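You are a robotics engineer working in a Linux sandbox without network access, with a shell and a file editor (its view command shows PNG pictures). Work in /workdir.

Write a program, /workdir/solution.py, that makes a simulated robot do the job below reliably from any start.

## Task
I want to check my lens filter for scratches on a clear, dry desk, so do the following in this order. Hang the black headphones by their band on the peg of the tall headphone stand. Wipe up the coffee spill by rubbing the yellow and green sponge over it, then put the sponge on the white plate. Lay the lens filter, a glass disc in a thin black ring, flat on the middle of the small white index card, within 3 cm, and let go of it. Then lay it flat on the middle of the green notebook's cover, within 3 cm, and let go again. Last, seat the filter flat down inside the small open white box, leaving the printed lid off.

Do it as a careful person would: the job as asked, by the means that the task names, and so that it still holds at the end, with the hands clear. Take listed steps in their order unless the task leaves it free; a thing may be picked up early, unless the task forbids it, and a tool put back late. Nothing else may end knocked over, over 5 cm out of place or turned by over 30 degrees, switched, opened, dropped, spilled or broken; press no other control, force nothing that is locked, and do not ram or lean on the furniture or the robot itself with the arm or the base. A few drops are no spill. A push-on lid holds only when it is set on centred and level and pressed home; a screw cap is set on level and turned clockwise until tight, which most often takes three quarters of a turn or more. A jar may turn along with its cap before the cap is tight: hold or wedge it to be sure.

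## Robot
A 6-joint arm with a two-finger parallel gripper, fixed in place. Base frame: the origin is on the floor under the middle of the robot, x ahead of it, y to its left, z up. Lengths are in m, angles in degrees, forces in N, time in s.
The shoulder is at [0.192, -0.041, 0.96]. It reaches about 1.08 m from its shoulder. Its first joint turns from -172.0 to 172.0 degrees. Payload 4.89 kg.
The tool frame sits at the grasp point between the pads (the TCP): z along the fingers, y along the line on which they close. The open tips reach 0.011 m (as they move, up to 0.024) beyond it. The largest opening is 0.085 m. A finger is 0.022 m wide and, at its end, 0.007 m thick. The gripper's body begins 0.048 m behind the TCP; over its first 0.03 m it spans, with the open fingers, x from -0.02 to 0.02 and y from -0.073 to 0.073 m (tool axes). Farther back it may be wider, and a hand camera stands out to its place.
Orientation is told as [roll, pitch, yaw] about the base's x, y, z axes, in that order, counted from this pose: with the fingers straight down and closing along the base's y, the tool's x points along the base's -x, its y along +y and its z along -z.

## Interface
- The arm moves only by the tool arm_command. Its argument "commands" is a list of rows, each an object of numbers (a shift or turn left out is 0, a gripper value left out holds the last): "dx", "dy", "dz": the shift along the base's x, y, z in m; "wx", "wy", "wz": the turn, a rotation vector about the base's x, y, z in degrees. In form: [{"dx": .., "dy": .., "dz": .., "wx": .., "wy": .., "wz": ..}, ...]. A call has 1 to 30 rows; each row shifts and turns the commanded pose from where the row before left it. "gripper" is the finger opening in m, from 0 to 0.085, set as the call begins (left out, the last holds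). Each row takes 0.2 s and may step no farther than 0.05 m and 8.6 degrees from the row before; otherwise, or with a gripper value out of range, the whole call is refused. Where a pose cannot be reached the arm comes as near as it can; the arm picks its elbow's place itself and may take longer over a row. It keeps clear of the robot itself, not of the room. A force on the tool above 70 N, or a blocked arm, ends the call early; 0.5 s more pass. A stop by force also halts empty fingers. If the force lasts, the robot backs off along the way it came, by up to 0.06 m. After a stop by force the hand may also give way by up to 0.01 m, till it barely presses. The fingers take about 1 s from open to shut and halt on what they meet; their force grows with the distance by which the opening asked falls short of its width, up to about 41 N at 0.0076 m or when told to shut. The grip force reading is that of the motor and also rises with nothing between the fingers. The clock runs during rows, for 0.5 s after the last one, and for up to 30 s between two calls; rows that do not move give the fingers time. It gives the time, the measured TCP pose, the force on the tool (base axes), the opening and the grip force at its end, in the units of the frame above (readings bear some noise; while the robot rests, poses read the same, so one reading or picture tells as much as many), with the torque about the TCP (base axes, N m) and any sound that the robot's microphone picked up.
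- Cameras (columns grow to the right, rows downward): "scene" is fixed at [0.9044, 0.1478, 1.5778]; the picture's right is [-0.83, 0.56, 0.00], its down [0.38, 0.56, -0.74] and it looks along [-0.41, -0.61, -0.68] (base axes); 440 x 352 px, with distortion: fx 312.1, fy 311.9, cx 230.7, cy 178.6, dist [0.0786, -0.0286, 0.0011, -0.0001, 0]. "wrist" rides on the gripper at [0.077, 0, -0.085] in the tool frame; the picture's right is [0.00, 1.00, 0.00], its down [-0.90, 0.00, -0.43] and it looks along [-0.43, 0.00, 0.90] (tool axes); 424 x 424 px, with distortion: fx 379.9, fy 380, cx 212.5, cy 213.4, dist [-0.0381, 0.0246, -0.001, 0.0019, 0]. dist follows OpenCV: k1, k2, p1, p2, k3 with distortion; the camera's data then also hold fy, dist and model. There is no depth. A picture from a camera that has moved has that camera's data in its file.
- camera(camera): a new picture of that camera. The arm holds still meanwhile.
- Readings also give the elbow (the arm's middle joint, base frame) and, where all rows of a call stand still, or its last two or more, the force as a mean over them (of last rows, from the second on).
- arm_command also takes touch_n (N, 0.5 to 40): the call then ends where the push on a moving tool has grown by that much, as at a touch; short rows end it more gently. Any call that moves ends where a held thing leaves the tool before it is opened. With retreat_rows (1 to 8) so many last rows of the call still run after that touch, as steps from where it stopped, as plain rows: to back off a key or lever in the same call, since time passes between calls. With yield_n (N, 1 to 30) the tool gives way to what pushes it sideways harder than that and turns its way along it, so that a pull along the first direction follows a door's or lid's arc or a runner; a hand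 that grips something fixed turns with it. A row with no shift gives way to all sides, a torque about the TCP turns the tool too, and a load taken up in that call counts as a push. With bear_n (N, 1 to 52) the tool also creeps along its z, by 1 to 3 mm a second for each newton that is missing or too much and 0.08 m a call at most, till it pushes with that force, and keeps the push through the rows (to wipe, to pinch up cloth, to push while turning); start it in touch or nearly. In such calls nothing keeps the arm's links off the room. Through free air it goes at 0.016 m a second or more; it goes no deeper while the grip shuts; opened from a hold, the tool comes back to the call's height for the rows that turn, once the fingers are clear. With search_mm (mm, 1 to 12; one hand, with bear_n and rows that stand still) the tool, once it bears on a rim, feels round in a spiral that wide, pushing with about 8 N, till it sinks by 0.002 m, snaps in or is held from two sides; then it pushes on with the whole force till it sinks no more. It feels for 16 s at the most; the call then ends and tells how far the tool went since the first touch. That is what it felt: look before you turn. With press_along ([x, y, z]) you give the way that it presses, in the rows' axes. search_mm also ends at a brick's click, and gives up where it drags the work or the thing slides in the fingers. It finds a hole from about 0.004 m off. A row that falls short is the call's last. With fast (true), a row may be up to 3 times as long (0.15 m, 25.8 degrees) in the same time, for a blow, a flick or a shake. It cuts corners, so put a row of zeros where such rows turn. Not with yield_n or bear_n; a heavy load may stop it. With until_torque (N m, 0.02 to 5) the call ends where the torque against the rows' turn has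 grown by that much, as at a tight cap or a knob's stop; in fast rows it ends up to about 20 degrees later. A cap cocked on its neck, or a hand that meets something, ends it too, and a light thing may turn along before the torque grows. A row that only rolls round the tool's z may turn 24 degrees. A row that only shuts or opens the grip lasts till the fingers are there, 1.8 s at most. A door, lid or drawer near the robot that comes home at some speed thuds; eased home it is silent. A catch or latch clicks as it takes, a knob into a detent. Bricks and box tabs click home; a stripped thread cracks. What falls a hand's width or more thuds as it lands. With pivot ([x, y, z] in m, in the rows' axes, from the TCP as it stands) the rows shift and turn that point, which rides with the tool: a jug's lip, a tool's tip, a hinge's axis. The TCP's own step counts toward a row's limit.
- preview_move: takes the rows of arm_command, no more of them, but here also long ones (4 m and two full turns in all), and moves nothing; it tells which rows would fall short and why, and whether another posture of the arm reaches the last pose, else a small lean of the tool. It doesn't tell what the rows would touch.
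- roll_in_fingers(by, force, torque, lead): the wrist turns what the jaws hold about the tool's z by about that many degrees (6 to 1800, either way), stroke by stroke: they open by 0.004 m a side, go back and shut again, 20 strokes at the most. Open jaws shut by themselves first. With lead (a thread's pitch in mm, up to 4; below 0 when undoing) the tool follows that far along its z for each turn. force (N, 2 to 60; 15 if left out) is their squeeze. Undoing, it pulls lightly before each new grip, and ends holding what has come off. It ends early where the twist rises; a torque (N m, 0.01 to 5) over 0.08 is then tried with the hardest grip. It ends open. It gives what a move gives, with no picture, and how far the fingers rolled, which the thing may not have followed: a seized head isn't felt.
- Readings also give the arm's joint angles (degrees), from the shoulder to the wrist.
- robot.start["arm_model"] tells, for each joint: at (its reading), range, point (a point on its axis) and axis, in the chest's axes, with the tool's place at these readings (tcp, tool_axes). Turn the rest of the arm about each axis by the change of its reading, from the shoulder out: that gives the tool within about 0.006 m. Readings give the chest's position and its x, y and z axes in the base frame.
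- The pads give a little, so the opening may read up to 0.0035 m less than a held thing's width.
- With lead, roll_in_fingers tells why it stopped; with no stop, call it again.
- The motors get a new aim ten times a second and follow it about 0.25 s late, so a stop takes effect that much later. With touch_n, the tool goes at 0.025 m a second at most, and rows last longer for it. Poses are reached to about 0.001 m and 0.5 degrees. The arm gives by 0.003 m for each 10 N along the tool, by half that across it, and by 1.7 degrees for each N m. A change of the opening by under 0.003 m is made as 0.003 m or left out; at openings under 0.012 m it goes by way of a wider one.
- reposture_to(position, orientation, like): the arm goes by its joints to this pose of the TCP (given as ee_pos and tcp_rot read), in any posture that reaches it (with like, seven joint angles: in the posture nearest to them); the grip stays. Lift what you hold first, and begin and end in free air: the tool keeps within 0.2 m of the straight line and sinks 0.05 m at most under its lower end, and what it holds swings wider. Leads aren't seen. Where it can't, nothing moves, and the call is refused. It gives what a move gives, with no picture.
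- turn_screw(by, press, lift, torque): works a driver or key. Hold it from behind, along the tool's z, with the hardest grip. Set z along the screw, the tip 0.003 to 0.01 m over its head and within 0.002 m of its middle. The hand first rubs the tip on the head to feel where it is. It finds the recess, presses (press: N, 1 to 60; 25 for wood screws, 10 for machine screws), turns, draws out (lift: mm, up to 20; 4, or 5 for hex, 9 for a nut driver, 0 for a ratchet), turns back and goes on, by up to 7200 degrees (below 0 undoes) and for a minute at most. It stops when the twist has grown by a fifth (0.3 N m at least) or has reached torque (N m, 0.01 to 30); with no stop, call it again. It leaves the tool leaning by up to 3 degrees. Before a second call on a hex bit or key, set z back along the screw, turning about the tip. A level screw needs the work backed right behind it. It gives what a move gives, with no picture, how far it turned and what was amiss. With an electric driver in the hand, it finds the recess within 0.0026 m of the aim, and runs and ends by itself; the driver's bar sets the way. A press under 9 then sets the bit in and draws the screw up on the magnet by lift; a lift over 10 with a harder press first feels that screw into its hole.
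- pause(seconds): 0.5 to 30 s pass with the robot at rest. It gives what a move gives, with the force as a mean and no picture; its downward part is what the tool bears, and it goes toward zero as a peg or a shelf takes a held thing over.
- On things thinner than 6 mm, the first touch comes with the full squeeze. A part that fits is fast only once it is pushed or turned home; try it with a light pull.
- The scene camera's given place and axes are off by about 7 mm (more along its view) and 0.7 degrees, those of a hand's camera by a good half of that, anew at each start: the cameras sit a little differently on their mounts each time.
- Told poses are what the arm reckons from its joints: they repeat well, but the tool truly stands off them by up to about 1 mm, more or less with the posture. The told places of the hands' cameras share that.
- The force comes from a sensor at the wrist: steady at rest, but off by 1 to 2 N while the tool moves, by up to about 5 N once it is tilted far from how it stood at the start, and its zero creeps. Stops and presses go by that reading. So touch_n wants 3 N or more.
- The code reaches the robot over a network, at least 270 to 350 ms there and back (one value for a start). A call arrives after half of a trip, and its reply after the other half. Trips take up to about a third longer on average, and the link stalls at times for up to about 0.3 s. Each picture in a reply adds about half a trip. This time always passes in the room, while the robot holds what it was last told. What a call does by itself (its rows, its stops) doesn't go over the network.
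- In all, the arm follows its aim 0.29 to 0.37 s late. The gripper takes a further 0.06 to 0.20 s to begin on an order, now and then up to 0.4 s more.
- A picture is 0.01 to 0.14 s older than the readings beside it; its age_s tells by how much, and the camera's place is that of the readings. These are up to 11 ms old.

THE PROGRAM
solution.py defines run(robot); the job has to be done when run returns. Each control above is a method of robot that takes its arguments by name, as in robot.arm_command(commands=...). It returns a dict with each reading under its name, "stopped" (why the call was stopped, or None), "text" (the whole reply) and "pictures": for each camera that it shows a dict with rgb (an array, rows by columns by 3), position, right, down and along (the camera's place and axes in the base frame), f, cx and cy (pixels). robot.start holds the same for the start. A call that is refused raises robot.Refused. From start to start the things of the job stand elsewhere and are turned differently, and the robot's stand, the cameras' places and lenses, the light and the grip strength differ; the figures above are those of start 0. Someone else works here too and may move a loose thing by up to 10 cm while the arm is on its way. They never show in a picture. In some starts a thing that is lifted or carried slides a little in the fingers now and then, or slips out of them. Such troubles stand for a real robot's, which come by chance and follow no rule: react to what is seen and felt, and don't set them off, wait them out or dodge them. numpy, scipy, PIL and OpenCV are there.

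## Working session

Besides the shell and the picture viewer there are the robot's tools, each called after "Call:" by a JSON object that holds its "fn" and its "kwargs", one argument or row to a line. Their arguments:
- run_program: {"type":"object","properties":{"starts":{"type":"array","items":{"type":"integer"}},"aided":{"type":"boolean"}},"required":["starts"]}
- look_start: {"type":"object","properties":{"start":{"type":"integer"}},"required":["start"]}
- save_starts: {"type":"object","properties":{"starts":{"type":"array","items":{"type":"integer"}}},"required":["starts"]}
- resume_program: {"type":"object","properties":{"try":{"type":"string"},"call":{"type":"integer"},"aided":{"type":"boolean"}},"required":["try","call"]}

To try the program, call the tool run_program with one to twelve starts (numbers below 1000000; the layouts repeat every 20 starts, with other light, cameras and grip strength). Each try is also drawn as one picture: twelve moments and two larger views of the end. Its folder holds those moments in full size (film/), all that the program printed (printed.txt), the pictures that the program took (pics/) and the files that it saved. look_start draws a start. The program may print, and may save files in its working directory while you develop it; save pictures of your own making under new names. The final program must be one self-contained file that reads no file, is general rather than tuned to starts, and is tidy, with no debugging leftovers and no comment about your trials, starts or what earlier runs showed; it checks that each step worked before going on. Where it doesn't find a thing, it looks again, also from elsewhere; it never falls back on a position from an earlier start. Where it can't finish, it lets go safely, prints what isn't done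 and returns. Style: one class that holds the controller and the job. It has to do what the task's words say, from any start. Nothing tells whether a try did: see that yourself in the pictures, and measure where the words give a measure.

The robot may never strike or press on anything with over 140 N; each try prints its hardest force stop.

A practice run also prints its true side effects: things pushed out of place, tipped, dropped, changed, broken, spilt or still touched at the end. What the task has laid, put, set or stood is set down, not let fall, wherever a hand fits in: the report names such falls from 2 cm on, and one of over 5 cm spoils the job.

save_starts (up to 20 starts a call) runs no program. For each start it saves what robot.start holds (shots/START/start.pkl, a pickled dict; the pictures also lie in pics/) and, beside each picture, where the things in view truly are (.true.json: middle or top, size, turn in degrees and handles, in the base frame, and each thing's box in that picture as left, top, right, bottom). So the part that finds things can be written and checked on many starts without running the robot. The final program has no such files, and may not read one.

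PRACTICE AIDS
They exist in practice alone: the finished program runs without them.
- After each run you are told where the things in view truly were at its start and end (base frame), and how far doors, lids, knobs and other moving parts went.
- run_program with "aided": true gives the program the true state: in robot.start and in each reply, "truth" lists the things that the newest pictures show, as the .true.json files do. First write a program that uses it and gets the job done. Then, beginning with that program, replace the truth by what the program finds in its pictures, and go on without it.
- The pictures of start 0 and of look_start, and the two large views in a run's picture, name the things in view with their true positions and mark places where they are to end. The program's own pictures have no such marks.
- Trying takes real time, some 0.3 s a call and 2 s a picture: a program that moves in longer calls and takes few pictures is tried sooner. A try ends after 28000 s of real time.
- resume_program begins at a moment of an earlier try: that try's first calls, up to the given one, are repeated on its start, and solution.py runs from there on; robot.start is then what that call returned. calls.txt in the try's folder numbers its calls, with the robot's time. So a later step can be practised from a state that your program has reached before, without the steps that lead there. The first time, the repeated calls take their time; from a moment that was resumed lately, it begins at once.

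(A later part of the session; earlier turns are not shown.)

Call:
{"fn": "run_program", "kwargs": {
  "starts": [101,119,124,244,250,238,307,279,249,211,220,202],
  "aided": true
}}

```text
start 101: the program ran to its end; ended at 419 s after 192 calls; force stops 0; side effects: none; picture: runs/029_start101/film.png
truly, at the start (base frame, m): headphones middle [0.29, -0.824, 0.802], turned -135.0 degrees; headphone stand top [0.775, -0.506, 1.036], turned -135.0 degrees; sponge middle [0.793, -0.045, 0.776]; side plate middle [0.854, -0.313, 0.77], turned -37.0 degrees; lens filter middle [0.31, -0.599, 0.763], turned -82.0 degrees; index card middle [0.495, -0.594, 0.761], turned -135.0 degrees; notebook middle [0.505, -0.336, 0.766], turned -62.0 degrees; lens box top [0.414, -0.523, 0.764], turned 132.0 degrees
truly, at the end (base frame, m): headphones middle [0.758, -0.489, 0.94], turned -129.0 degrees; headphone stand top [0.775, -0.506, 1.036], turned -135.0 degrees; sponge middle [0.85, -0.316, 0.782]; side plate middle [0.854, -0.313, 0.77], turned -37.0 degrees; lens filter middle [0.414, -0.524, 0.767], turned -96.0 degrees; index card middle [0.495, -0.594, 0.761], turned -134.0 degrees; notebook middle [0.505, -0.336, 0.766], turned -62.0 degrees; lens box top [0.414, -0.523, 0.764], turned 132.0 degrees; filter box middle [0.414, -0.523, 0.775], turned 132.0 degrees; headphone lead middle [0.475, -0.756, 0.79]; memory stick middle [0.669, -0.674, 0.764], turned -123.0 degrees; memory stick middle [0.706, -0.637, 0.764], turned -148.0 degrees; headphone stand middle [0.778, -0.509, 0.901], turned -135.0 degrees; card and stick reader middle [0.703, -0.768, 0.773], turned -135.0 degrees
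truly, parts that move: tab key slides from 0 (shut) to 4 (open) mm: -0 at the start, -0 to -0 on the way, -0 at the end; caps lock key slides from 0 (shut) to 4 (open) mm: -0 at the start, -0 to -0 on the way, -0 at the end; backspace key slides from 0 (shut) to 4 (open) mm: -0 at the start, -0 to -0 on the way, -0 at the end; shift key slides from 0 (shut) to 4 (open) mm: -0 at the start, -0 to -0 on the way, -0 at the end; space key slides from 0 (shut) to 4 (open) mm: -0 at the start, -0 to -0 on the way, -0 at the end; function five key slides from 0 (shut) to 4 (open) mm: -0 at the start, -0 to -0 on the way, -0 at the end; function six key slides from 0 (shut) to 4 (open) mm: -0 at the start, -0 to -0 on the way, -0 at the end; function seven key slides from 0 (shut) to 4 (open) mm: -0 at the start, -0 to -0 on the way, -0 at the end
All steps are done.

start 119: the program ran to its end; ended at 447 s after 181 calls; force stops 0; side effects: none; picture: runs/029_start119/film.png
truly, at the start (base frame, m): headphones middle [0.219, -0.965, 0.802], turned -135.0 degrees; headphone stand top [0.704, -0.648, 1.036], turned -135.0 degrees; sponge middle [0.647, -0.197, 0.776]; side plate middle [0.813, -0.462, 0.77], turned 136.0 degrees; lens filter middle [0.299, -0.736, 0.763], turned -156.0 degrees; index card middle [0.424, -0.735, 0.761], turned -135.0 degrees; notebook middle [0.413, -0.472, 0.766], turned -48.0 degrees; lens box top [0.315, -0.621, 0.764], turned 133.0 degrees; microphone middle [-0.233, -0.832, 1.199], turned to -0.0 degrees (shut -90.0, open 90.0)
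truly, at the end (base frame, m): headphones middle [0.688, -0.629, 0.939], turned -137.0 degrees; headphone stand top [0.704, -0.648, 1.036], turned -135.0 degrees; sponge middle [0.821, -0.468, 0.782]; side plate middle [0.813, -0.462, 0.77], turned 136.0 degrees; lens filter middle [0.316, -0.621, 0.767], turned -148.0 degrees; index card middle [0.424, -0.735, 0.761], turned -135.0 degrees; notebook middle [0.413, -0.472, 0.766], turned -48.0 degrees; lens box top [0.315, -0.621, 0.764], turned 133.0 degrees; filter box middle [0.315, -0.621, 0.775], turned 133.0 degrees; headphone lead middle [0.4, -0.891, 0.795]; shift key middle [-0.005, -0.836, 0.787], slid to -0.0 (shut 0.0, open 0.004); memory stick middle [0.599, -0.815, 0.764], turned -123.0 degrees; memory stick middle [0.635, -0.779, 0.764], turned -148.0 degrees
truly, parts that move: microphone turns from -90 (shut) to 90 (open) degrees: -0 at the start, -0 to -0 on the way, -0 at the end; shift key slides from 0 (shut) to 4 (open) mm: -0 at the start, -0 to -0 on the way, -0 at the end; space key slides from 0 (shut) to 4 (open) mm: -0 at the start, -0 to -0 on the way, -0 at the end; curved monitor turns from -8 (shut) to 14 (open) degrees: -0 at the start, -0 to -0 on the way, -0 at the end; escape key slides from 0 (shut) to 4 (open) mm: -0 at the start, -0 to -0 on the way, -0 at the end; function one key slides from 0 (shut) to 4 (open) mm: -0 at the start, -0 to -0 on the way, -0 at the end; function two key slides from 0 (shut) to 4 (open) mm: -0 at the start, -0 to -0 on the way, -0 at the end; backtick key slides from 0 (shut) to 4 (open) mm: -0 at the start, -0 to -0 on the way, -0 at the end
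All steps are done.

start 124: the program ran to its end; ended at 394 s after 160 calls; force stops 0; side effects: none; picture: runs/029_start124/film.png
truly, at the start (base frame, m): headphones middle [0.149, -0.824, 0.802], turned -135.0 degrees; headphone stand top [0.634, -0.506, 1.036], turned -135.0 degrees; sponge middle [0.598, -0.032, 0.776]; side plate middle [0.771, -0.318, 0.77], turned -135.0 degrees; lens filter middle [0.033, -0.63, 0.763], turned -58.0 degrees; index card middle [0.309, -0.532, 0.761], turned -126.0 degrees; notebook middle [0.418, -0.343, 0.766], turned -30.0 degrees; lens box top [0.187, -0.478, 0.764], turned 27.0 degrees; microphone middle [-0.304, -0.691, 1.199], turned to -0.0 degrees (shut -90.0, open 90.0); backtick key middle [-0.022, -0.715, 0.792], slid to -0.0 (shut 0.0, open 0.004); control key middle [-0.086, -0.676, 0.785], slid to -0.0 (shut 0.0, open 0.004); tab key middle [-0.04, -0.709, 0.79], slid to -0.0 (shut 0.0, open 0.004); caps lock key middle [-0.057, -0.701, 0.788], slid to -0.0 (shut 0.0, open 0.004); shift key middle [-0.076, -0.694, 0.787], slid to -0.0 (shut 0.0, open 0.004); escape key middle [-0.002, -0.728, 0.795], slid to -0.0 (shut 0.0, open 0.004); one key middle [-0.032, -0.731, 0.792], slid to -0.0 (shut 0.0, open 0.004)
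truly, at the end (base frame, m): headphones middle [0.618, -0.49, 0.94], turned -140.0 degrees; headphone stand top [0.634, -0.506, 1.036], turned -135.0 degrees; sponge middle [0.772, -0.319, 0.782]; side plate middle [0.771, -0.318, 0.77], turned -135.0 degrees; lens filter middle [0.187, -0.478, 0.767], turned 0.0 degrees; index card middle [0.309, -0.532, 0.761], turned -126.0 degrees; notebook middle [0.417, -0.344, 0.766], turned -29.0 degrees; lens box top [0.187, -0.478, 0.764], turned 27.0 degrees; filter box middle [0.187, -0.478, 0.775], turned 27.0 degrees; headphone lead middle [0.321, -0.745, 0.791]; headphone stand middle [0.636, -0.509, 0.901], turned -135.0 degrees
truly, parts that move: microphone turns from -90 (shut) to 90 (open) degrees: -0 at the start, -0 to -0 on the way, -0 at the end; backtick key slides from 0 (shut) to 4 (open) mm: -0 at the start, -0 to -0 on the way, -0 at the end; control key slides from 0 (shut) to 4 (open) mm: -0 at the start, -0 to -0 on the way, -0 at the end; tab key slides from 0 (shut) to 4 (open) mm: -0 at the start, -0 to -0 on the way, -0 at the end; caps lock key slides from 0 (shut) to 4 (open) mm: -0 at the start, -0 to -0 on the way, -0 at the end; shift key slides from 0 (shut) to 4 (open) mm: -0 at the start, -0 to -0 on the way, -0 at the end; escape key slides from 0 (shut) to 4 (open) mm: -0 at the start, -0 to -0 on the way, -0 at the end; one key slides from 0 (shut) to 4 (open) mm: -0 at the start, -0 to -0 on the way, -0 at the end
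All steps are done.

start 244: the program ran to its end; ended at 406 s after 160 calls; force stops 0; side effects: none; picture: runs/029_start244/film.png
truly, at the start (base frame, m): headphones middle [0.149, -0.824, 0.802], turned -135.0 degrees; headphone stand top [0.634, -0.506, 1.036], turned -135.0 degrees; sponge middle [0.598, -0.032, 0.776]; side plate middle [0.771, -0.318, 0.77], turned -135.0 degrees; lens filter middle [0.033, -0.63, 0.763], turned -58.0 degrees; index card middle [0.309, -0.532, 0.761], turned -126.0 degrees; notebook middle [0.418, -0.343, 0.766], turned -30.0 degrees; lens box top [0.187, -0.478, 0.764], turned 27.0 degrees
truly, at the end (base frame, m): headphones middle [0.619, -0.49, 0.94], turned -140.0 degrees; headphone stand top [0.634, -0.506, 1.036], turned -135.0 degrees; sponge middle [0.775, -0.321, 0.782]; side plate middle [0.771, -0.318, 0.77], turned -135.0 degrees; lens filter middle [0.187, -0.479, 0.767], turned 0.0 degrees; index card middle [0.309, -0.532, 0.761], turned -126.0 degrees; notebook middle [0.417, -0.344, 0.766], turned -29.0 degrees; lens box top [0.187, -0.478, 0.764], turned 27.0 degrees; filter box middle [0.187, -0.478, 0.775], turned 27.0 degrees; headphone lead middle [0.32, -0.745, 0.792]; escape key middle [-0.002, -0.728, 0.795], slid to -0.0 (shut 0.0, open 0.004); backtick key middle [-0.022, -0.715, 0.792], slid to -0.0 (shut 0.0, open 0.004); tab key middle [-0.04, -0.709, 0.79], slid to -0.0 (shut 0.0, open 0.004); function one key middle [-0.015, -0.748, 0.795], slid to -0.0 (shut 0.0, open 0.004); one key middle [-0.032, -0.731, 0.792], slid to -0.0 (shut 0.0, open 0.004); caps lock key middle [-0.057, -0.701, 0.788], slid to -0.0 (shut 0.0, open 0.004)
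truly, parts that move: microphone turns from -90 (shut) to 90 (open) degrees: -0 at the start, -0 to -0 on the way, -0 at the end; function five key slides from 0 (shut) to 4 (open) mm: -0 at the start, -0 to -0 on the way, -0 at the end; function four key slides from 0 (shut) to 4 (open) mm: -0 at the start, -0 to -0 on the way, -0 at the end; function six key slides from 0 (shut) to 4 (open) mm: -0 at the start, -0 to -0 on the way, -0 at the end; function three key slides from 0 (shut) to 4 (open) mm: -0 at the start, -0 to -0 on the way, -0 at the end; function seven key slides from 0 (shut) to 4 (open) mm: -0 at the start, -0 to -0 on the way, -0 at the end; curved monitor turns from -8 (shut) to 14 (open) degrees: -0 at the start, -0 to -0 on the way, -0 at the end; escape key slides from 0 (shut) to 4 (open) mm: -0 at the start, -0 to -0 on the way, -0 at the end
All steps are done.

start 250: the program ran to its end; ended at 375 s after 155 calls; force stops 0; side effects: none; picture: runs/029_start250/film.png
truly, at the start (base frame, m): headphones middle [0.149, -0.753, 0.802], turned -135.0 degrees; headphone stand top [0.634, -0.435, 1.036], turned -135.0 degrees; sponge middle [0.688, 0.062, 0.776]; side plate middle [0.717, -0.212, 0.77], turned 142.0 degrees; lens filter middle [0.069, -0.486, 0.763], turned -66.0 degrees; index card middle [0.292, -0.534, 0.761], turned -167.0 degrees; notebook middle [0.408, -0.282, 0.766], turned -164.0 degrees; lens box top [0.192, -0.383, 0.764], turned 101.0 degrees; filter box middle [0.192, -0.383, 0.775], turned 101.0 degrees
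truly, at the end (base frame, m): headphones middle [0.616, -0.417, 0.939], turned -138.0 degrees; headphone stand top [0.634, -0.435, 1.036], turned -135.0 degrees; sponge middle [0.721, -0.211, 0.782]; side plate middle [0.717, -0.212, 0.77], turned 142.0 degrees; lens filter middle [0.193, -0.383, 0.767], turned -122.0 degrees; index card middle [0.292, -0.534, 0.761], turned -167.0 degrees; notebook middle [0.408, -0.282, 0.766], turned -164.0 degrees; lens box top [0.192, -0.383, 0.764], turned 101.0 degrees; filter box middle [0.192, -0.383, 0.775], turned 101.0 degrees; headphone lead middle [0.323, -0.672, 0.795]; shift key middle [-0.076, -0.623, 0.787], slid to -0.0 (shut 0.0, open 0.004)
truly, parts that move: curved monitor turns from -8 (shut) to 14 (open) degrees: -0 at the start, -0 to -0 on the way, -0 at the end; shift key slides from 0 (shut) to 4 (open) mm: -0 at the start, -0 to -0 on the way, -0 at the end; space key slides from 0 (shut) to 4 (open) mm: -0 at the start, -0 to -0 on the way, -0 at the end; function five key slides from 0 (shut) to 4 (open) mm: -0 at the start, -0 to -0 on the way, -0 at the end; function four key slides from 0 (shut) to 4 (open) mm: -0 at the start, -0 to -0 on the way, -0 at the end; function six key slides from 0 (shut) to 4 (open) mm: -0 at the start, -0 to -0 on the way, -0 at the end; function three key slides from 0 (shut) to 4 (open) mm: -0 at the start, -0 to -0 on the way, -0 at the end; function seven key slides from 0 (shut) to 4 (open) mm: -0 at the start, -0 to -0 on the way, -0 at the end
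All steps are done.

start 238: the program ran to its end; ended at 429 s after 171 calls; force stops 0; side effects: none; picture: runs/029_start238/film.png
truly, at the start (base frame, m): headphones middle [0.184, -1.001, 0.802], turned -135.0 degrees; headphone stand top [0.669, -0.683, 1.036], turned -135.0 degrees; sponge middle [0.714, -0.183, 0.776]; side plate middle [0.784, -0.532, 0.77], turned 134.0 degrees; lens filter middle [0.118, -0.784, 0.765], turned -42.0 degrees; index card middle [0.345, -0.789, 0.761], turned 146.0 degrees; notebook middle [0.444, -0.561, 0.766], turned 78.0 degrees; lens box top [0.272, -0.672, 0.764], turned -111.0 degrees
truly, at the end (base frame, m): headphones middle [0.652, -0.666, 0.94], turned -129.0 degrees; headphone stand top [0.669, -0.683, 1.036], turned -135.0 degrees; sponge middle [0.784, -0.535, 0.782]; side plate middle [0.784, -0.532, 0.77], turned 134.0 degrees; lens filter middle [0.272, -0.672, 0.767], turned -45.0 degrees; index card middle [0.345, -0.789, 0.761], turned 146.0 degrees; notebook middle [0.444, -0.561, 0.766], turned 78.0 degrees; lens box top [0.272, -0.672, 0.764], turned -111.0 degrees; filter box middle [0.272, -0.672, 0.775], turned -111.0 degrees; headphone lead middle [0.358, -0.925, 0.794]; shift key middle [-0.04, -0.871, 0.787], slid to -0.0 (shut 0.0, open 0.004)
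truly, parts that move: shift key slides from 0 (shut) to 4 (open) mm: -0 at the start, -0 to -0 on the way, -0 at the end; space key slides from 0 (shut) to 4 (open) mm: -0 at the start, -0 to -0 on the way, -0 at the end; curved monitor turns from -8 (shut) to 14 (open) degrees: -0 at the start, -0 to -0 on the way, -0 at the end; escape key slides from 0 (shut) to 4 (open) mm: -0 at the start, -0 to -0 on the way, -0 at the end; function one key slides from 0 (shut) to 4 (open) mm: -0 at the start, -0 to -0 on the way, -0 at the end; function two key slides from 0 (shut) to 4 (open) mm: -0 at the start, -0 to -0 on the way, -0 at the end; backtick key slides from 0 (shut) to 4 (open) mm: -0 at the start, -0 to -0 on the way, -0 at the end; one key slides from 0 (shut) to 4 (open) mm: -0 at the start, -0 to -0 on the way, -0 at the end
All steps are done.

start 307: the program ran to its end; ended at 391 s after 165 calls; force stops 0; side effects: none; picture: runs/029_start307/film.png
truly, at the start (base frame, m): headphones middle [0.184, -0.859, 0.802], turned -135.0 degrees; headphone stand top [0.669, -0.542, 1.036], turned -135.0 degrees; sponge middle [0.639, -0.054, 0.776]; side plate middle [0.782, -0.383, 0.77], turned 130.0 degrees; lens filter middle [0.155, -0.602, 0.763], turned -43.0 degrees; index card middle [0.369, -0.642, 0.761], turned 119.0 degrees; notebook middle [0.504, -0.45, 0.766], turned -61.0 degrees; lens box top [0.291, -0.495, 0.764], turned -51.0 degrees
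truly, at the end (base frame, m): headphones middle [0.656, -0.529, 0.94], turned -138.0 degrees; headphone stand top [0.669, -0.542, 1.036], turned -135.0 degrees; sponge middle [0.784, -0.384, 0.782]; side plate middle [0.782, -0.383, 0.77], turned 130.0 degrees; lens filter middle [0.291, -0.495, 0.767], turned -38.0 degrees; index card middle [0.37, -0.642, 0.761], turned 118.0 degrees; notebook middle [0.504, -0.45, 0.766], turned -61.0 degrees; lens box top [0.291, -0.495, 0.764], turned -51.0 degrees; filter box middle [0.291, -0.495, 0.775], turned -51.0 degrees; headphone lead middle [0.324, -0.769, 0.792]; escape key middle [0.034, -0.763, 0.795], slid to -0.0 (shut 0.0, open 0.004); backtick key middle [0.014, -0.751, 0.792], slid to -0.0 (shut 0.0, open 0.004); tab key middle [-0.005, -0.744, 0.79], slid to -0.0 (shut 0.0, open 0.004); function one key middle [0.021, -0.783, 0.795], slid to -0.0 (shut 0.0, open 0.004); one key middle [0.003, -0.767, 0.792], slid to -0.0 (shut 0.0, open 0.004); caps lock key middle [-0.022, -0.736, 0.788], slid to -0.0 (shut 0.0, open 0.004)
truly, parts that move: function five key slides from 0 (shut) to 4 (open) mm: -0 at the start, -0 to -0 on the way, -0 at the end; function four key slides from 0 (shut) to 4 (open) mm: -0 at the start, -0 to -0 on the way, -0 at the end; function three key slides from 0 (shut) to 4 (open) mm: -0 at the start, -0 to -0 on the way, -0 at the end; function two key slides from 0 (shut) to 4 (open) mm: -0 at the start, -0 to -0 on the way, -0 at the end; function one key slides from 0 (shut) to 4 (open) mm: -0 at the start, -0 to -0 on the way, -0 at the end; five key slides from 0 (shut) to 4 (open) mm: -0 at the start, -0 to -0 on the way, -0 at the end; four key slides from 0 (shut) to 4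 (open) mm: -0 at the start, -0 to -0 on the way, -0 at the end; function six key slides from 0 (shut) to 4 (open) mm: -0 at the start, -0 to -0 on the way, -0 at the end
All steps are done.

start 279: the program ran to its end; ended at 433 s after 174 calls; force stops 0; side effects: none; picture: runs/029_start279/film.png
truly, at the start (base frame, m): headphones middle [0.219, -0.965, 0.802], turned -135.0 degrees; headphone stand top [0.704, -0.648, 1.036], turned -135.0 degrees; sponge middle [0.647, -0.197, 0.776]; side plate middle [0.813, -0.462, 0.77], turned 136.0 degrees; lens filter middle [0.299, -0.736, 0.763], turned -156.0 degrees; index card middle [0.424, -0.735, 0.761], turned -135.0 degrees; notebook middle [0.413, -0.472, 0.766], turned -48.0 degrees; lens box top [0.315, -0.621, 0.764], turned 133.0 degrees
truly, at the end (base frame, m): headphones middle [0.688, -0.63, 0.939], turned -137.0 degrees; headphone stand top [0.704, -0.648, 1.036], turned -135.0 degrees; sponge middle [0.814, -0.463, 0.782]; side plate middle [0.813, -0.462, 0.77], turned 136.0 degrees; lens filter middle [0.316, -0.62, 0.767], turned -154.0 degrees; index card middle [0.424, -0.735, 0.761], turned -135.0 degrees; notebook middle [0.413, -0.472, 0.766], turned -48.0 degrees; lens box top [0.315, -0.621, 0.764], turned 133.0 degrees; filter box middle [0.315, -0.621, 0.775], turned 133.0 degrees; headphone lead middle [0.398, -0.892, 0.794]
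truly, parts that move: shift key slides from 0 (shut) to 4 (open) mm: -0 at the start, -0 to -0 on the way, -0 at the end; space key slides from 0 (shut) to 4 (open) mm: -0 at the start, -0 to -0 on the way, -0 at the end; curved monitor turns from -8 (shut) to 14 (open) degrees: -0 at the start, -0 to -0 on the way, -0 at the end; escape key slides from 0 (shut) to 4 (open) mm: -0 at the start, -0 to -0 on the way, -0 at the end; function one key slides from 0 (shut) to 4 (open) mm: -0 at the start, -0 to -0 on the way, -0 at the end; function two key slides from 0 (shut) to 4 (open) mm: -0 at the start, -0 to -0 on the way, -0 at the end; backtick key slides from 0 (shut) to 4 (open) mm: -0 at the start, -0 to -0 on the way, -0 at the end; function three key slides from 0 (shut) to 4 (open) mm: -0 at the start, -0 to -0 on the way, -0 at the end
All steps are done.

start 249: the program ran to its end; ended at 373 s after 152 calls; force stops 0; side effects: none; picture: runs/029_start249/film.png
truly, at the start (base frame, m): headphones middle [0.286, -0.779, 0.803], turned 131.0 degrees; headphone stand top [0.669, -0.542, 1.036], turned -135.0 degrees; sponge middle [0.651, -0.097, 0.776]; side plate middle [0.77, -0.341, 0.77], turned 133.0 degrees; lens filter middle [0.138, -0.581, 0.763], turned -63.0 degrees; index card middle [0.389, -0.629, 0.761], turned -135.0 degrees; notebook middle [0.506, -0.399, 0.766], turned 59.0 degrees; lens box top [0.209, -0.496, 0.764], turned 148.0 degrees; microphone middle [-0.268, -0.726, 1.199], turned to -0.0 degrees (shut -90.0, open 90.0)
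truly, at the end (base frame, m): headphones middle [0.65, -0.523, 0.94], turned -138.0 degrees; headphone stand top [0.669, -0.542, 1.036], turned -135.0 degrees; sponge middle [0.77, -0.342, 0.782]; side plate middle [0.77, -0.341, 0.77], turned 133.0 degrees; lens filter middle [0.209, -0.496, 0.767], turned -40.0 degrees; index card middle [0.389, -0.629, 0.761], turned -135.0 degrees; notebook middle [0.506, -0.399, 0.766], turned 59.0 degrees; lens box top [0.209, -0.496, 0.764], turned 148.0 degrees; filter box middle [0.209, -0.496, 0.775], turned 148.0 degrees; escape key middle [0.034, -0.763, 0.795], slid to -0.0 (shut 0.0, open 0.004); backtick key middle [0.014, -0.751, 0.792], slid to -0.0 (shut 0.0, open 0.004); tab key middle [-0.005, -0.744, 0.79], slid to -0.0 (shut 0.0, open 0.004); caps lock key middle [-0.022, -0.736, 0.788], slid to -0.0 (shut 0.0, open 0.004); one key middle [0.003, -0.767, 0.792], slid to -0.0 (shut 0.0, open 0.004); control key middle [-0.051, -0.711, 0.785], slid to -0.0 (shut 0.0, open 0.004); shift key middle [-0.04, -0.73, 0.787], slid to -0.0 (shut 0.0, open 0.004)
truly, parts that move: microphone turns from -90 (shut) to 90 (open) degrees: -0 at the start, -0 to -0 on the way, -0 at the end; escape key slides from 0 (shut) to 4 (open) mm: -0 at the start, -0 to -0 on the way, -0 at the end; backtick key slides from 0 (shut) to 4 (open) mm: -0 at the start, -0 to -0 on the way, -0 at the end; one key slides from 0 (shut) to 4 (open) mm: -0 at the start, -0 to -0 on the way, -0 at the end; tab key slides from 0 (shut) to 4 (open) mm: -0 at the start, -0 to -0 on the way, -0 at the end; caps lock key slides from 0 (shut) to 4 (open) mm: -0 at the start, -0 to -0 on the way, -0 at the end; shift key slides from 0 (shut) to 4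 (open) mm: -0 at the start, -0 to -0 on the way, -0 at the end; curved monitor turns from -8 (shut) to 14 (open) degrees: -0 at the start, -0 to -0 on the way, -0 at the end
All steps are done.

start 211: the program ran to its end; ended at 409 s after 163 calls; force stops 0; side effects: none; picture: runs/029_start211/film.png
truly, at the start (base frame, m): headphones middle [0.149, -0.824, 0.802], turned -135.0 degrees; headphone stand top [0.634, -0.506, 1.036], turned -135.0 degrees; sponge middle [0.657, -0.008, 0.776]; side plate middle [0.738, -0.336, 0.77], turned 133.0 degrees; lens filter middle [0.04, -0.615, 0.763], turned 54.0 degrees; index card middle [0.354, -0.594, 0.761], turned -135.0 degrees; notebook middle [0.457, -0.399, 0.766], turned 110.0 degrees; lens box top [0.233, -0.549, 0.764], turned 89.0 degrees; microphone middle [-0.304, -0.691, 1.199], turned to -0.0 degrees (shut -90.0, open 90.0); backtick key middle [-0.022, -0.715, 0.792], slid to -0.0 (shut 0.0, open 0.004); escape key middle [-0.002, -0.728, 0.795], slid to -0.0 (shut 0.0, open 0.004); tab key middle [-0.04, -0.709, 0.79], slid to -0.0 (shut 0.0, open 0.004); caps lock key middle [-0.057, -0.701, 0.788], slid to -0.0 (shut 0.0, open 0.004); one key middle [-0.032, -0.731, 0.792], slid to -0.0 (shut 0.0, open 0.004); shift key middle [-0.076, -0.694, 0.787], slid to -0.0 (shut 0.0, open 0.004); function one key middle [-0.015, -0.748, 0.795], slid to -0.0 (shut 0.0, open 0.004)
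truly, at the end (base frame, m): headphones middle [0.613, -0.487, 0.94], turned -137.0 degrees; headphone stand top [0.634, -0.506, 1.036], turned -135.0 degrees; sponge middle [0.738, -0.337, 0.782]; side plate middle [0.738, -0.336, 0.77], turned 133.0 degrees; lens filter middle [0.232, -0.549, 0.767], turned 147.0 degrees; index card middle [0.354, -0.594, 0.761], turned -134.0 degrees; notebook middle [0.457, -0.399, 0.766], turned 110.0 degrees; lens box top [0.233, -0.549, 0.764], turned 89.0 degrees; filter box middle [0.233, -0.549, 0.775], turned 89.0 degrees; headphone lead middle [0.313, -0.75, 0.795]; memory stick middle [0.528, -0.674, 0.764], turned -123.0 degrees; memory stick middle [0.565, -0.637, 0.764], turned -148.0 degrees; headphone stand middle [0.636, -0.509, 0.901], turned -135.0 degrees; card and stick reader middle [0.562, -0.768, 0.773], turned -135.0 degrees
truly, parts that move: microphone turns from -90 (shut) to 90 (open) degrees: -0 at the start, -0 to -0 on the way, -0 at the end; backtick key slides from 0 (shut) to 4 (open) mm: -0 at the start, -0 to -0 on the way, -0 at the end; escape key slides from 0 (shut) to 4 (open) mm: -0 at the start, -0 to -0 on the way, -0 at the end; tab key slides from 0 (shut) to 4 (open) mm: -0 at the start, -0 to -0 on the way, -0 at the end; caps lock key slides from 0 (shut) to 4 (open) mm: -0 at the start, -0 to -0 on the way, -0 at the end; one key slides from 0 (shut) to 4 (open) mm: -0 at the start, -0 to -0 on the way, -0 at the end; shift key slides from 0 (shut) to 4 (open) mm: -0 at the start, -0 to -0 on the way, -0 at the end; function one key slides from 0 (shut) to 4 (open) mm: -0 at the start, -0 to -0 on the way, -0 at the end
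All steps are done.

start 220: the program ran to its end; ended at 440 s after 174 calls; force stops 0; side effects: none; picture: runs/029_start220/film.png
truly, at the start (base frame, m): headphones middle [0.219, -0.965, 0.802], turned -135.0 degrees; headphone stand top [0.704, -0.648, 1.036], turned -135.0 degrees; sponge middle [0.743, -0.219, 0.776]; side plate middle [0.842, -0.459, 0.77], turned -135.0 degrees; lens filter middle [0.163, -0.714, 0.763], turned -135.0 degrees; index card middle [0.424, -0.735, 0.761], turned -135.0 degrees; notebook middle [0.46, -0.53, 0.766], turned -135.0 degrees; lens box top [0.276, -0.629, 0.764], turned -135.0 degrees
truly, at the end (base frame, m): headphones middle [0.688, -0.631, 0.94], turned -139.0 degrees; headphone stand top [0.704, -0.648, 1.036], turned -135.0 degrees; sponge middle [0.844, -0.458, 0.782]; side plate middle [0.842, -0.459, 0.77], turned -135.0 degrees; lens filter middle [0.276, -0.629, 0.767], turned -7.0 degrees; index card middle [0.424, -0.735, 0.761], turned -135.0 degrees; notebook middle [0.46, -0.53, 0.766], turned -135.0 degrees; lens box top [0.276, -0.629, 0.764], turned -135.0 degrees; filter box middle [0.276, -0.629, 0.775], turned -135.0 degrees; headphone lead middle [0.365, -0.874, 0.792]; escape key middle [0.069, -0.87, 0.795], slid to -0.0 (shut 0.0, open 0.004); backtick key middle [0.049, -0.857, 0.792], slid to -0.0 (shut 0.0, open 0.004); tab key middle [0.031, -0.85, 0.79], slid to -0.0 (shut 0.0, open 0.004); function one key middle [0.056, -0.89, 0.795], slid to -0.0 (shut 0.0, open 0.004); one key middle [0.039, -0.873, 0.792], slid to -0.0 (shut 0.0, open 0.004); caps lock key middle [0.013, -0.842, 0.788], slid to -0.0 (shut 0.0, open 0.004)
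truly, parts that move: escape key slides from 0 (shut) to 4 (open) mm: -0 at the start, -0 to -0 on the way, -0 at the end; function one key slides from 0 (shut) to 4 (open) mm: -0 at the start, -0 to -0 on the way, -0 at the end; function two key slides from 0 (shut) to 4 (open) mm: -0 at the start, -0 to -0 on the way, -0 at the end; backtick key slides from 0 (shut) to 4 (open) mm: -0 at the start, -0 to -0 on the way, -0 at the end; function three key slides from 0 (shut) to 4 (open) mm: -0 at the start, -0 to -0 on the way, -0 at the end; one key slides from 0 (shut) to 4 (open) mm: -0 at the start, -0 to -0 on the way, -0 at the end; two key slides from 0 (shut) to 4 (open) mm: -0 at the start, -0 to -0 on the way, -0 at the end; function four key slides from 0 (shut) to 4 (open) mm: -0 at the start, -0 to -0 on the way, -0 at the end
All steps are done.

start 202: the program ran to its end; ended at 337 s after 149 calls; force stops 0; side effects: none; picture: runs/029_start202/film.png
truly, at the start (base frame, m): headphones middle [0.113, -0.859, 0.802], turned -135.0 degrees; headphone stand top [0.598, -0.542, 1.036], turned -135.0 degrees; sponge middle [0.574, -0.137, 0.776]; side plate middle [0.673, -0.317, 0.77], turned -47.0 degrees; lens filter middle [0.017, -0.642, 0.763], turned 127.0 degrees; index card middle [0.276, -0.59, 0.761], turned 100.0 degrees; notebook middle [0.395, -0.391, 0.766], turned 72.0 degrees; lens box top [0.151, -0.472, 0.764], turned -158.0 degrees; filter box middle [0.151, -0.472, 0.775], turned -158.0 degrees
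truly, at the end (base frame, m): headphones middle [0.581, -0.524, 0.94], turned -137.0 degrees; sponge middle [0.674, -0.318, 0.782]; side plate middle [0.673, -0.317, 0.77], turned -47.0 degrees; lens filter middle [0.152, -0.472, 0.767], turned 169.0 degrees; index card middle [0.276, -0.59, 0.761], turned 100.0 degrees; notebook middle [0.395, -0.391, 0.766], turned 72.0 degrees; lens box top [0.151, -0.472, 0.764], turned -158.0 degrees; filter box middle [0.151, -0.472, 0.775], turned -158.0 degrees; headphone lead middle [0.284, -0.78, 0.791]; escape key middle [-0.037, -0.764, 0.795], slid to -0.0 (shut 0.0, open 0.004); backtick key middle [-0.057, -0.751, 0.792], slid to -0.0 (shut 0.0, open 0.004); tab key middle [-0.075, -0.744, 0.79], slid to -0.0 (shut 0.0, open 0.004); caps lock key middle [-0.093, -0.736, 0.788], slid to -0.0 (shut 0.0, open 0.004); one key middle [-0.067, -0.767, 0.792], slid to -0.0 (shut 0.0, open 0.004); function one key middle [-0.05, -0.783, 0.795], slid to -0.0 (shut 0.0, open 0.004); control key middle [-0.122, -0.711, 0.785], slid to -0.0 (shut 0.0, open 0.004)
truly, parts that move: function five key slides from 0 (shut) to 4 (open) mm: -0 at the start, -0 to -0 on the way, -0 at the end; function four key slides from 0 (shut) to 4 (open) mm: -0 at the start, -0 to -0 on the way, -0 at the end; function six key slides from 0 (shut) to 4 (open) mm: -0 at the start, -0 to -0 on the way, -0 at the end; function three key slides from 0 (shut) to 4 (open) mm: -0 at the start, -0 to -0 on the way, -0 at the end; function seven key slides from 0 (shut) to 4 (open) mm: -0 at the start, -0 to -0 on the way, -0 at the end; function two key slides from 0 (shut) to 4 (open) mm: -0 at the start, -0 to -0 on the way, -0 at the end; function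 eight key slides from 0 (shut) to 4 (open) mm: -0 at the start, -0 to -0 on the way, -0 at the end; curved monitor turns from -8 (shut) to 14 (open) degrees: -0 at the start, -0 to -0 on the way, -0 at the end
All steps are done.
```

```bash
cd /workdir; python audit.py 029
```

```text
101 {'grip band': 1, 'grip sponge': 1, 'wipe': 1, 'left 0': 1, 'lead': 1, 'grip filter': 5} ['card 0mm dz1', 'note 3mm dz0', 'box 1mm dz0']
      weak still_there 0.0 0.0 shift [0. 0. 0.] turn [0. 0. 0.] plate lay_sponge
      322.2 travel<lay_filter<move_filter<<lambda> STOP stopped in row 13: the held thing left the tool; the commanded pose i
      notice filter 0.0508
      377.0 take_filter<move_filter<<lambda> STOP stopped in row 6: the held thing left the tool; the commanded pose is
119 {'grip cup': 1, 'grip band': 1, 'grip sponge': 1, 'wipe': 1, 'left 0': 1, 'lead': 1, 'grip filter': 3} ['card 1mm dz1', 'note 2mm dz0', 'box 1mm dz0']
      weak check_hold 0.78 0.13 shift [ 0.5 -0.2 -1.6] turn [-1.   0.5  0.2]  face_peg
      notice plate None
      weak still_there 0.0 0.0 shift [0. 0. 0.] turn [0. 0. 0.] plate lay_sponge
      notice sponge 0.0095
124 {'grip band': 1, 'grip sponge': 1, 'wipe': 2, 'left 0': 1, 'grip filter': 3} ['card 0mm dz1', 'note 1mm dz0', 'box 0mm dz0']
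      weak still_there 0.62 0.84 shift [-0.3  0.8  0. ] turn [0.  0.  0.7] sponge close_on
      weak still_there 0.0 0.0 shift [0. 0. 0.] turn [0. 0. 0.] plate lay_sponge
202 {'grip band': 1, 'grip sponge': 1, 'wipe': 1, 'left 0': 1, 'grip filter': 3} ['card 1mm dz1', 'note 4mm dz0', 'box 1mm dz0']
      notice notebook None
211 {'grip band': 1, 'grip sponge': 1, 'wipe': 2, 'left 0': 1, 'grip filter': 3} ['card 0mm dz1', 'note 4mm dz0', 'box 1mm dz0']
      notice notebook None
      notice plate None
      weak still_there 0.0 0.0 shift [0. 0. 0.] turn [0. 0. 0.] plate lay_sponge
220 {'grip cup': 1, 'grip band': 1, 'grip sponge': 1, 'wipe': 1, 'left 0': 1, 'lead': 1, 'grip filter': 3} ['card 1mm dz1', 'note 3mm dz0', 'box 0mm dz0']
      weak still_there 0.0 0.0 shift [0. 0. 0.] turn [0. 0. 0.] plate lay_sponge
238 {'grip cup': 1, 'grip band': 1, 'grip sponge': 1, 'wipe': 1, 'left 0': 1, 'grip filter': 3} ['card 5mm dz1', 'note 3mm dz0', 'box 0mm dz0']
      weak still_there 0.0 0.0 shift [0. 0. 0.] turn [0. 0. 0.] plate lay_sponge
244 {'grip band': 1, 'grip sponge': 1, 'wipe': 2, 'left 0': 1, 'grip filter': 3} ['card 0mm dz1', 'note 2mm dz0', 'box 1mm dz0']
      weak still_there 0.0 0.0 shift [0. 0. 0.] turn [0. 0. 0.] plate lay_sponge
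249 {'grip band': 1, 'grip sponge': 1, 'wipe': 1, 'left 0': 1, 'grip filter': 3} ['card 1mm dz1', 'note 3mm dz0', 'box 0mm dz0']
250 {'grip band': 1, 'grip sponge': 1, 'wipe': 2, 'left 0': 1, 'grip filter': 3} ['card 1mm dz1', 'note 4mm dz0', 'box 1mm dz0']
279 {'grip cup': 1, 'grip band': 1, 'grip sponge': 1, 'wipe': 1, 'left 0': 1, 'lead': 1, 'grip filter': 3} ['card 1mm dz1', 'note 2mm dz0', 'box 1mm dz0']
307 {'grip band': 1, 'grip sponge': 1, 'wipe': 1, 'left 0': 1, 'lead': 1, 'grip filter': 3} ['card 1mm dz1', 'note 4mm dz0', 'box 0mm dz0']
      notice notebook None
      weak still_there 0.0 0.0 shift [0. 0. 0.] turn [0. 0. 0.] plate lay_sponge
```

```bash
cd /workdir; awk '$1+0>=300 || f {f=1; print}' runs/029_start101/log.txt | cut -c1-215 | sed 's/<move_filter<<lambda>//; s/<move_filter//; s/<work//' | head -80
```

```text
301.2 travel<look_at<find 7  p [ 0.459  -0.6212  0.9354] F [0.4, 0.7, -0.5] gap 0.0747 0.0 q [-74  38  69  99  71  68]  
PIC 37 look_at<find<take_filter
  notice filter 0.0004 [ 0.493  -0.5953  0.7612] 53
  notice card 0.0002 [ 0.4922 -0.5949  0.7604] 46
304.9 travel<line_up<take_filter 12 {'gripper': 0.085} p [ 0.4927 -0.5942  0.8847] F [-0.4, -0.2, -0.1] gap 0.0853 0.1 q [-64  39  75 114  89  -2]  
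PIC 38 line_up<take_filter
  notice filter 0.0016 [ 0.4941 -0.5962  0.7612] 51
307.3 grip<take_filter 4 {'gripper': 0.075} p [ 0.4924 -0.5943  0.8848] F [-0.5, -0.1, -0.3] gap 0.0753 0.1 q [-64  39  75 114  89  -2]  
308.6 take_filter 2  p [ 0.4943 -0.5962  0.8305] F [-0.5, 0.5, 0.6] gap 0.0753 0.0 q [-64  42  78 121  89   0]  
311.2 take_filter 5 {'touch_n': 5} p [ 0.4944 -0.5966  0.7871] F [-0.7, 0.6, 0.4] gap 0.0753 0.2 q [-64  45  79 125  90   0]  
313.0 lower<take_filter 6 {'touch_n': 3.0} p [ 0.4944 -0.5964  0.7776] F [-1.1, 0.7, 0.8] gap 0.0756 0.1 q [-64  46  79 126  90   0] STOP stopped in row 5: the force on the tool changed by as much as was
314.1 take_filter 1  p [ 0.4943 -0.5963  0.7829] F [-0.6, 0.6, -0.2] gap 0.0753 0.2 q [-64  46  79 126  90   0]  
PIC 39 close_on<take_filter
  fit still_there 0.96 1.0 shift [0.9 0.6 0. ] turn [0.  0.  0.8] filter close_on
316.9 grip<close_on<take_filter 4 {'gripper': 0.055} p [ 0.4942 -0.5963  0.7828] F [-0.7, 0.3, -0.3] gap 0.0592 17.1 q [-64  46  79 126  90   0]  
319.0 take_filter 6  p [ 0.4945 -0.596   0.828 ] F [-0.2, 0.6, -0.3] gap 0.0592 17.5 q [-64  42  78 121  90   0]  
322.2 travel<lay_filter 13  p [ 0.5038 -0.3594  0.844 ] F [-0.3, 0.3, -0.1] gap 0.0552 0.0 q [-52  23 109 132  90   0] STOP stopped in row 13: the held thing left the tool; the commanded pose is
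323.9 travel<look_at<find 4  p [ 0.5381 -0.3668  0.9532] F [-0.6, -0.5, -0.1] gap 0.0552 0.0 q [-48  29  78  87  93 -10]  
PIC 40 look_at<find<free_place_on
  notice notebook 0.0012 [ 0.5047 -0.3406  0.7604] 28
325.5 travel<look_at<find 1  p [ 0.5362 -0.3847  0.9458] F [-0.9, -0.3, 0.5] gap 0.0552 0.1 q [-50  30  77  87  93 -10]  
PIC 41 look_at<find<take_filter
  search filter (0.79, 1.0, array([ 0.499, -0.409,  0.772]))
  notice filter 0.0508 [ 0.4992 -0.4088  0.7722] -1
  notice notebook 0.0002 [ 0.5048 -0.3407  0.7604] 28
327.9 travel<line_up<take_filter 5 {'gripper': 0.085} p [ 0.4999 -0.4095  0.8972] F [0.2, 0.0, 0.2] gap 0.0853 0.1 q [-56  21 101 123  89   4]  
PIC 42 line_up<take_filter
  notice filter 0.0006 [ 0.4997 -0.4087  0.7722] -2
330.5 grip<take_filter 4 {'gripper': 0.075} p [ 0.499  -0.4095  0.8972] F [0.2, 0.2, -0.3] gap 0.0753 0.1 q [-56  21 101 123  89   4]  
331.8 take_filter 2  p [ 0.5001 -0.4084  0.841 ] F [-0.7, 0.5, 0.0] gap 0.0753 0.0 q [-55  26 104 131  90   6]  
334.4 take_filter 5 {'touch_n': 5} p [ 0.499  -0.4088  0.7988] F [-0.4, 0.3, 0.5] gap 0.0753 0.0 q [-56  30 106 136  89   6]  
336.3 lower<take_filter 6 {'touch_n': 3.0} p [ 0.4995 -0.4091  0.7883] F [-0.5, 0.7, 1.0] gap 0.0753 0.5 q [-55  31 106 137  89   6] STOP stopped in row 5: the force on the tool changed by as much as was
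337.4 take_filter 1  p [ 0.4992 -0.409   0.7935] F [-0.4, 0.1, 0.2] gap 0.0753 0.0 q [-56  31 106 137  89   6]  
PIC 43 close_on<take_filter
  fit still_there 0.86 1.0 shift [-0.2  0.8  0. ] turn [0.  0.  0.1] filter close_on
339.9 grip<close_on<take_filter 4 {'gripper': 0.055} p [ 0.4993 -0.409   0.7937] F [-0.6, 0.0, 0.0] gap 0.0595 17.1 q [-56  31 106 137  89   6]  
342.1 take_filter 6  p [ 0.4995 -0.4091  0.8388] F [-0.5, 0.2, -0.2] gap 0.0595 17.4 q [-56  26 104 131  89   6]  
343.6 travel<lay_filter 3  p [ 0.5044 -0.3414  0.8425] F [-0.6, 0.1, -0.1] gap 0.0595 17.1 q [-51  22 111 133  89   7]  
PIC 44 lay_filter<run
  fit still_there 0.89 0.31 shift [-0.6  0.7  0. ] turn [ 0.  0. -0.] notebook lay_filter
  fit centre_hold 1.0 0.7 shift [-1.5 -0.6 -0. ] turn [0. 0. 0.]  lay_filter
345.1 lay_filter 1  p [ 0.5062 -0.3413  0.8382] F [-0.7, 0.1, 0.3] gap 0.0595 17.0 q [-51  22 111 133  89   6]  
348.7 lower<lay_filter 14 {'touch_n': 3.0} p [ 0.5054 -0.341   0.7936] F [-0.7, 0.4, 0.9] gap 0.0595 17.7 q [-51  27 113 140  89   6] STOP stopped in row 14: the force on the tool changed by as much as w
351.0 grip<let_go<lay_down<lay_filter 4 {'gripper': 0.075} p [ 0.5054 -0.341   0.7936] F [-0.3, 0.3, 0.0] gap 0.0753 0.1 q [-51  27 113 140  89   6]  
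353.7 lay_down<lay_filter 9  p [ 0.5054 -0.3411  0.8935] F [-0.7, 0.5, -0.5] gap 0.0753 0.1 q [-51  17 108 125  89   6]  
355.4 travel<look_at<find 4  p [ 0.5191 -0.3793  0.9541] F [-0.1, -0.3, 0.2] gap 0.0753 0.1 q [-54  27  81  88  85  11]  
PIC 45 look_at<find
  notice notebook 0.0009 [ 0.5046 -0.3409  0.7604] 28
  notice filter 0.0004 [ 0.504  -0.3408  0.7722] 2
358.2 travel<look_at<find 6  p [ 0.4158 -0.5675  0.9539] F [-0.1, 0.4, 0.1] gap 0.0753 0.1 q [-71  37  65  82  84  14]  
PIC 46 look_at<find<free_place_on
  notice box 0.0009 [ 0.4126 -0.5242  0.7604] 132
360.9 travel<look_at<find 6  p [ 0.5202 -0.3799  0.9455] F [-0.4, -0.4, 0.1] gap 0.0753 0.0 q [-54  27  82  89  85  12]  
PIC 47 look_at<find<take_filter
  notice filter 0.0006 [ 0.504  -0.3407  0.7722] 2
  notice notebook 0.0001 [ 0.5046 -0.3408  0.7604] 28
362.9 travel<line_up<take_filter 3 {'gripper': 0.085} p [ 0.5041 -0.3408  0.8964] F [-0.7, 0.1, 0.4] gap 0.0853 0.0 q [-51  17 108 125  90  12]  
PIC 48 line_up<take_filter
  notice filter 0.0011 [ 0.5045 -0.3413  0.7722] 1
365.3 grip<take_filter 4 {'gripper': 0.075} p [ 0.504  -0.3408  0.8963] F [-0.7, 0.1, 0.4] gap 0.0753 0.2 q [-51  17 108 125  90  12]  
366.6 take_filter 2  p [ 0.5046 -0.3413  0.8416] F [0.0, -0.1, 0.3] gap 0.0753 0.1 q [-51  22 111 133  90  12]  
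369.1 take_filter 5 {'touch_n': 5} p [ 0.5042 -0.3415  0.799 ] F [-0.3, 0.0, 0.6] gap 0.0753 0.1 q [-51  26 113 139  90  12]  
371.1 lower<take_filter 6 {'touch_n': 3.0} p [ 0.5045 -0.3415  0.7882] F [-0.8, -0.3, -0.1] gap 0.0753 0.1 q [-51  27 113 141  90  12] STOP stopped in row 6: the force on the tool changed by as much as w
372.2 take_filter 1  p [ 0.5043 -0.3413  0.7931] F [-0.5, -0.2, -0.8] gap 0.0753 0.0 q [-51  27 113 140  90  12]  
PIC 49 close_on<take_filter
  fit still_there 1.0 1.0 shift [-0.1  0.9  0. ] turn [0.  0.  0.2] filter close_on
374.7 grip<close_on<take_filter 4 {'gripper': 0.055} p [ 0.5044 -0.3414  0.7935] F [-0.4, -0.3, -0.4] gap 0.0601 17.8 q [-51  27 113 140  90  13]  
377.0 take_filter 6  p [ 0.5044 -0.3414  0.8382] F [-0.2, 0.3, -0.2] gap 0.0552 0.0 q [-51  22 111 134  90  13] STOP stopped in row 6: the held thing left the tool; the commanded pose is now the
379.1 grip<take_filter 4 {'gripper': 0.075} p [ 0.5044 -0.3414  0.8382] F [0.0, 0.1, -0.2] gap 0.0753 0.0 q [-51  22 111 134  90  13]  
380.8 take_filter 4  p [ 0.5044 -0.3414  0.8967] F [-0.4, -0.1, -0.5] gap 0.0753 0.0 q [-51  17 108 125  89  12]  
383.2 travel<look_at<find 7  p [ 0.4156 -0.566   0.954 ] F [0.2, 0.2, 0.1] gap 0.0753 0.1 q [-71  36  65  82  84  14]  
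PIC 50 look_at<find<free_place_on
  notice box 0.0001 [ 0.4126 -0.5241  0.7604] 132
385.9 travel<look_at<find 6  p [ 0.5215 -0.3796  0.9454] F [-0.4, -0.3, 0.6] gap 0.0753 0.0 q [-54  27  81  89  85  12]  
PIC 51 look_at<find<take_filter
  notice filter 0.002 [ 0.503  -0.3412  0.7722] 0
  notice notebook 0.0002 [ 0.5046 -0.3407  0.7604] 28
388.1 travel<line_up<take_filter 3 {'gripper': 0.085} p [ 0.5025 -0.3416  0.8968] F [-0.7, 0.1, 0.2] gap 0.0853 0.1 q [-51  17 108 125  90  13]  
PIC 52 line_up<take_filter
  notice filter 0.0013 [ 0.5037 -0.342   0.7722] 0
```

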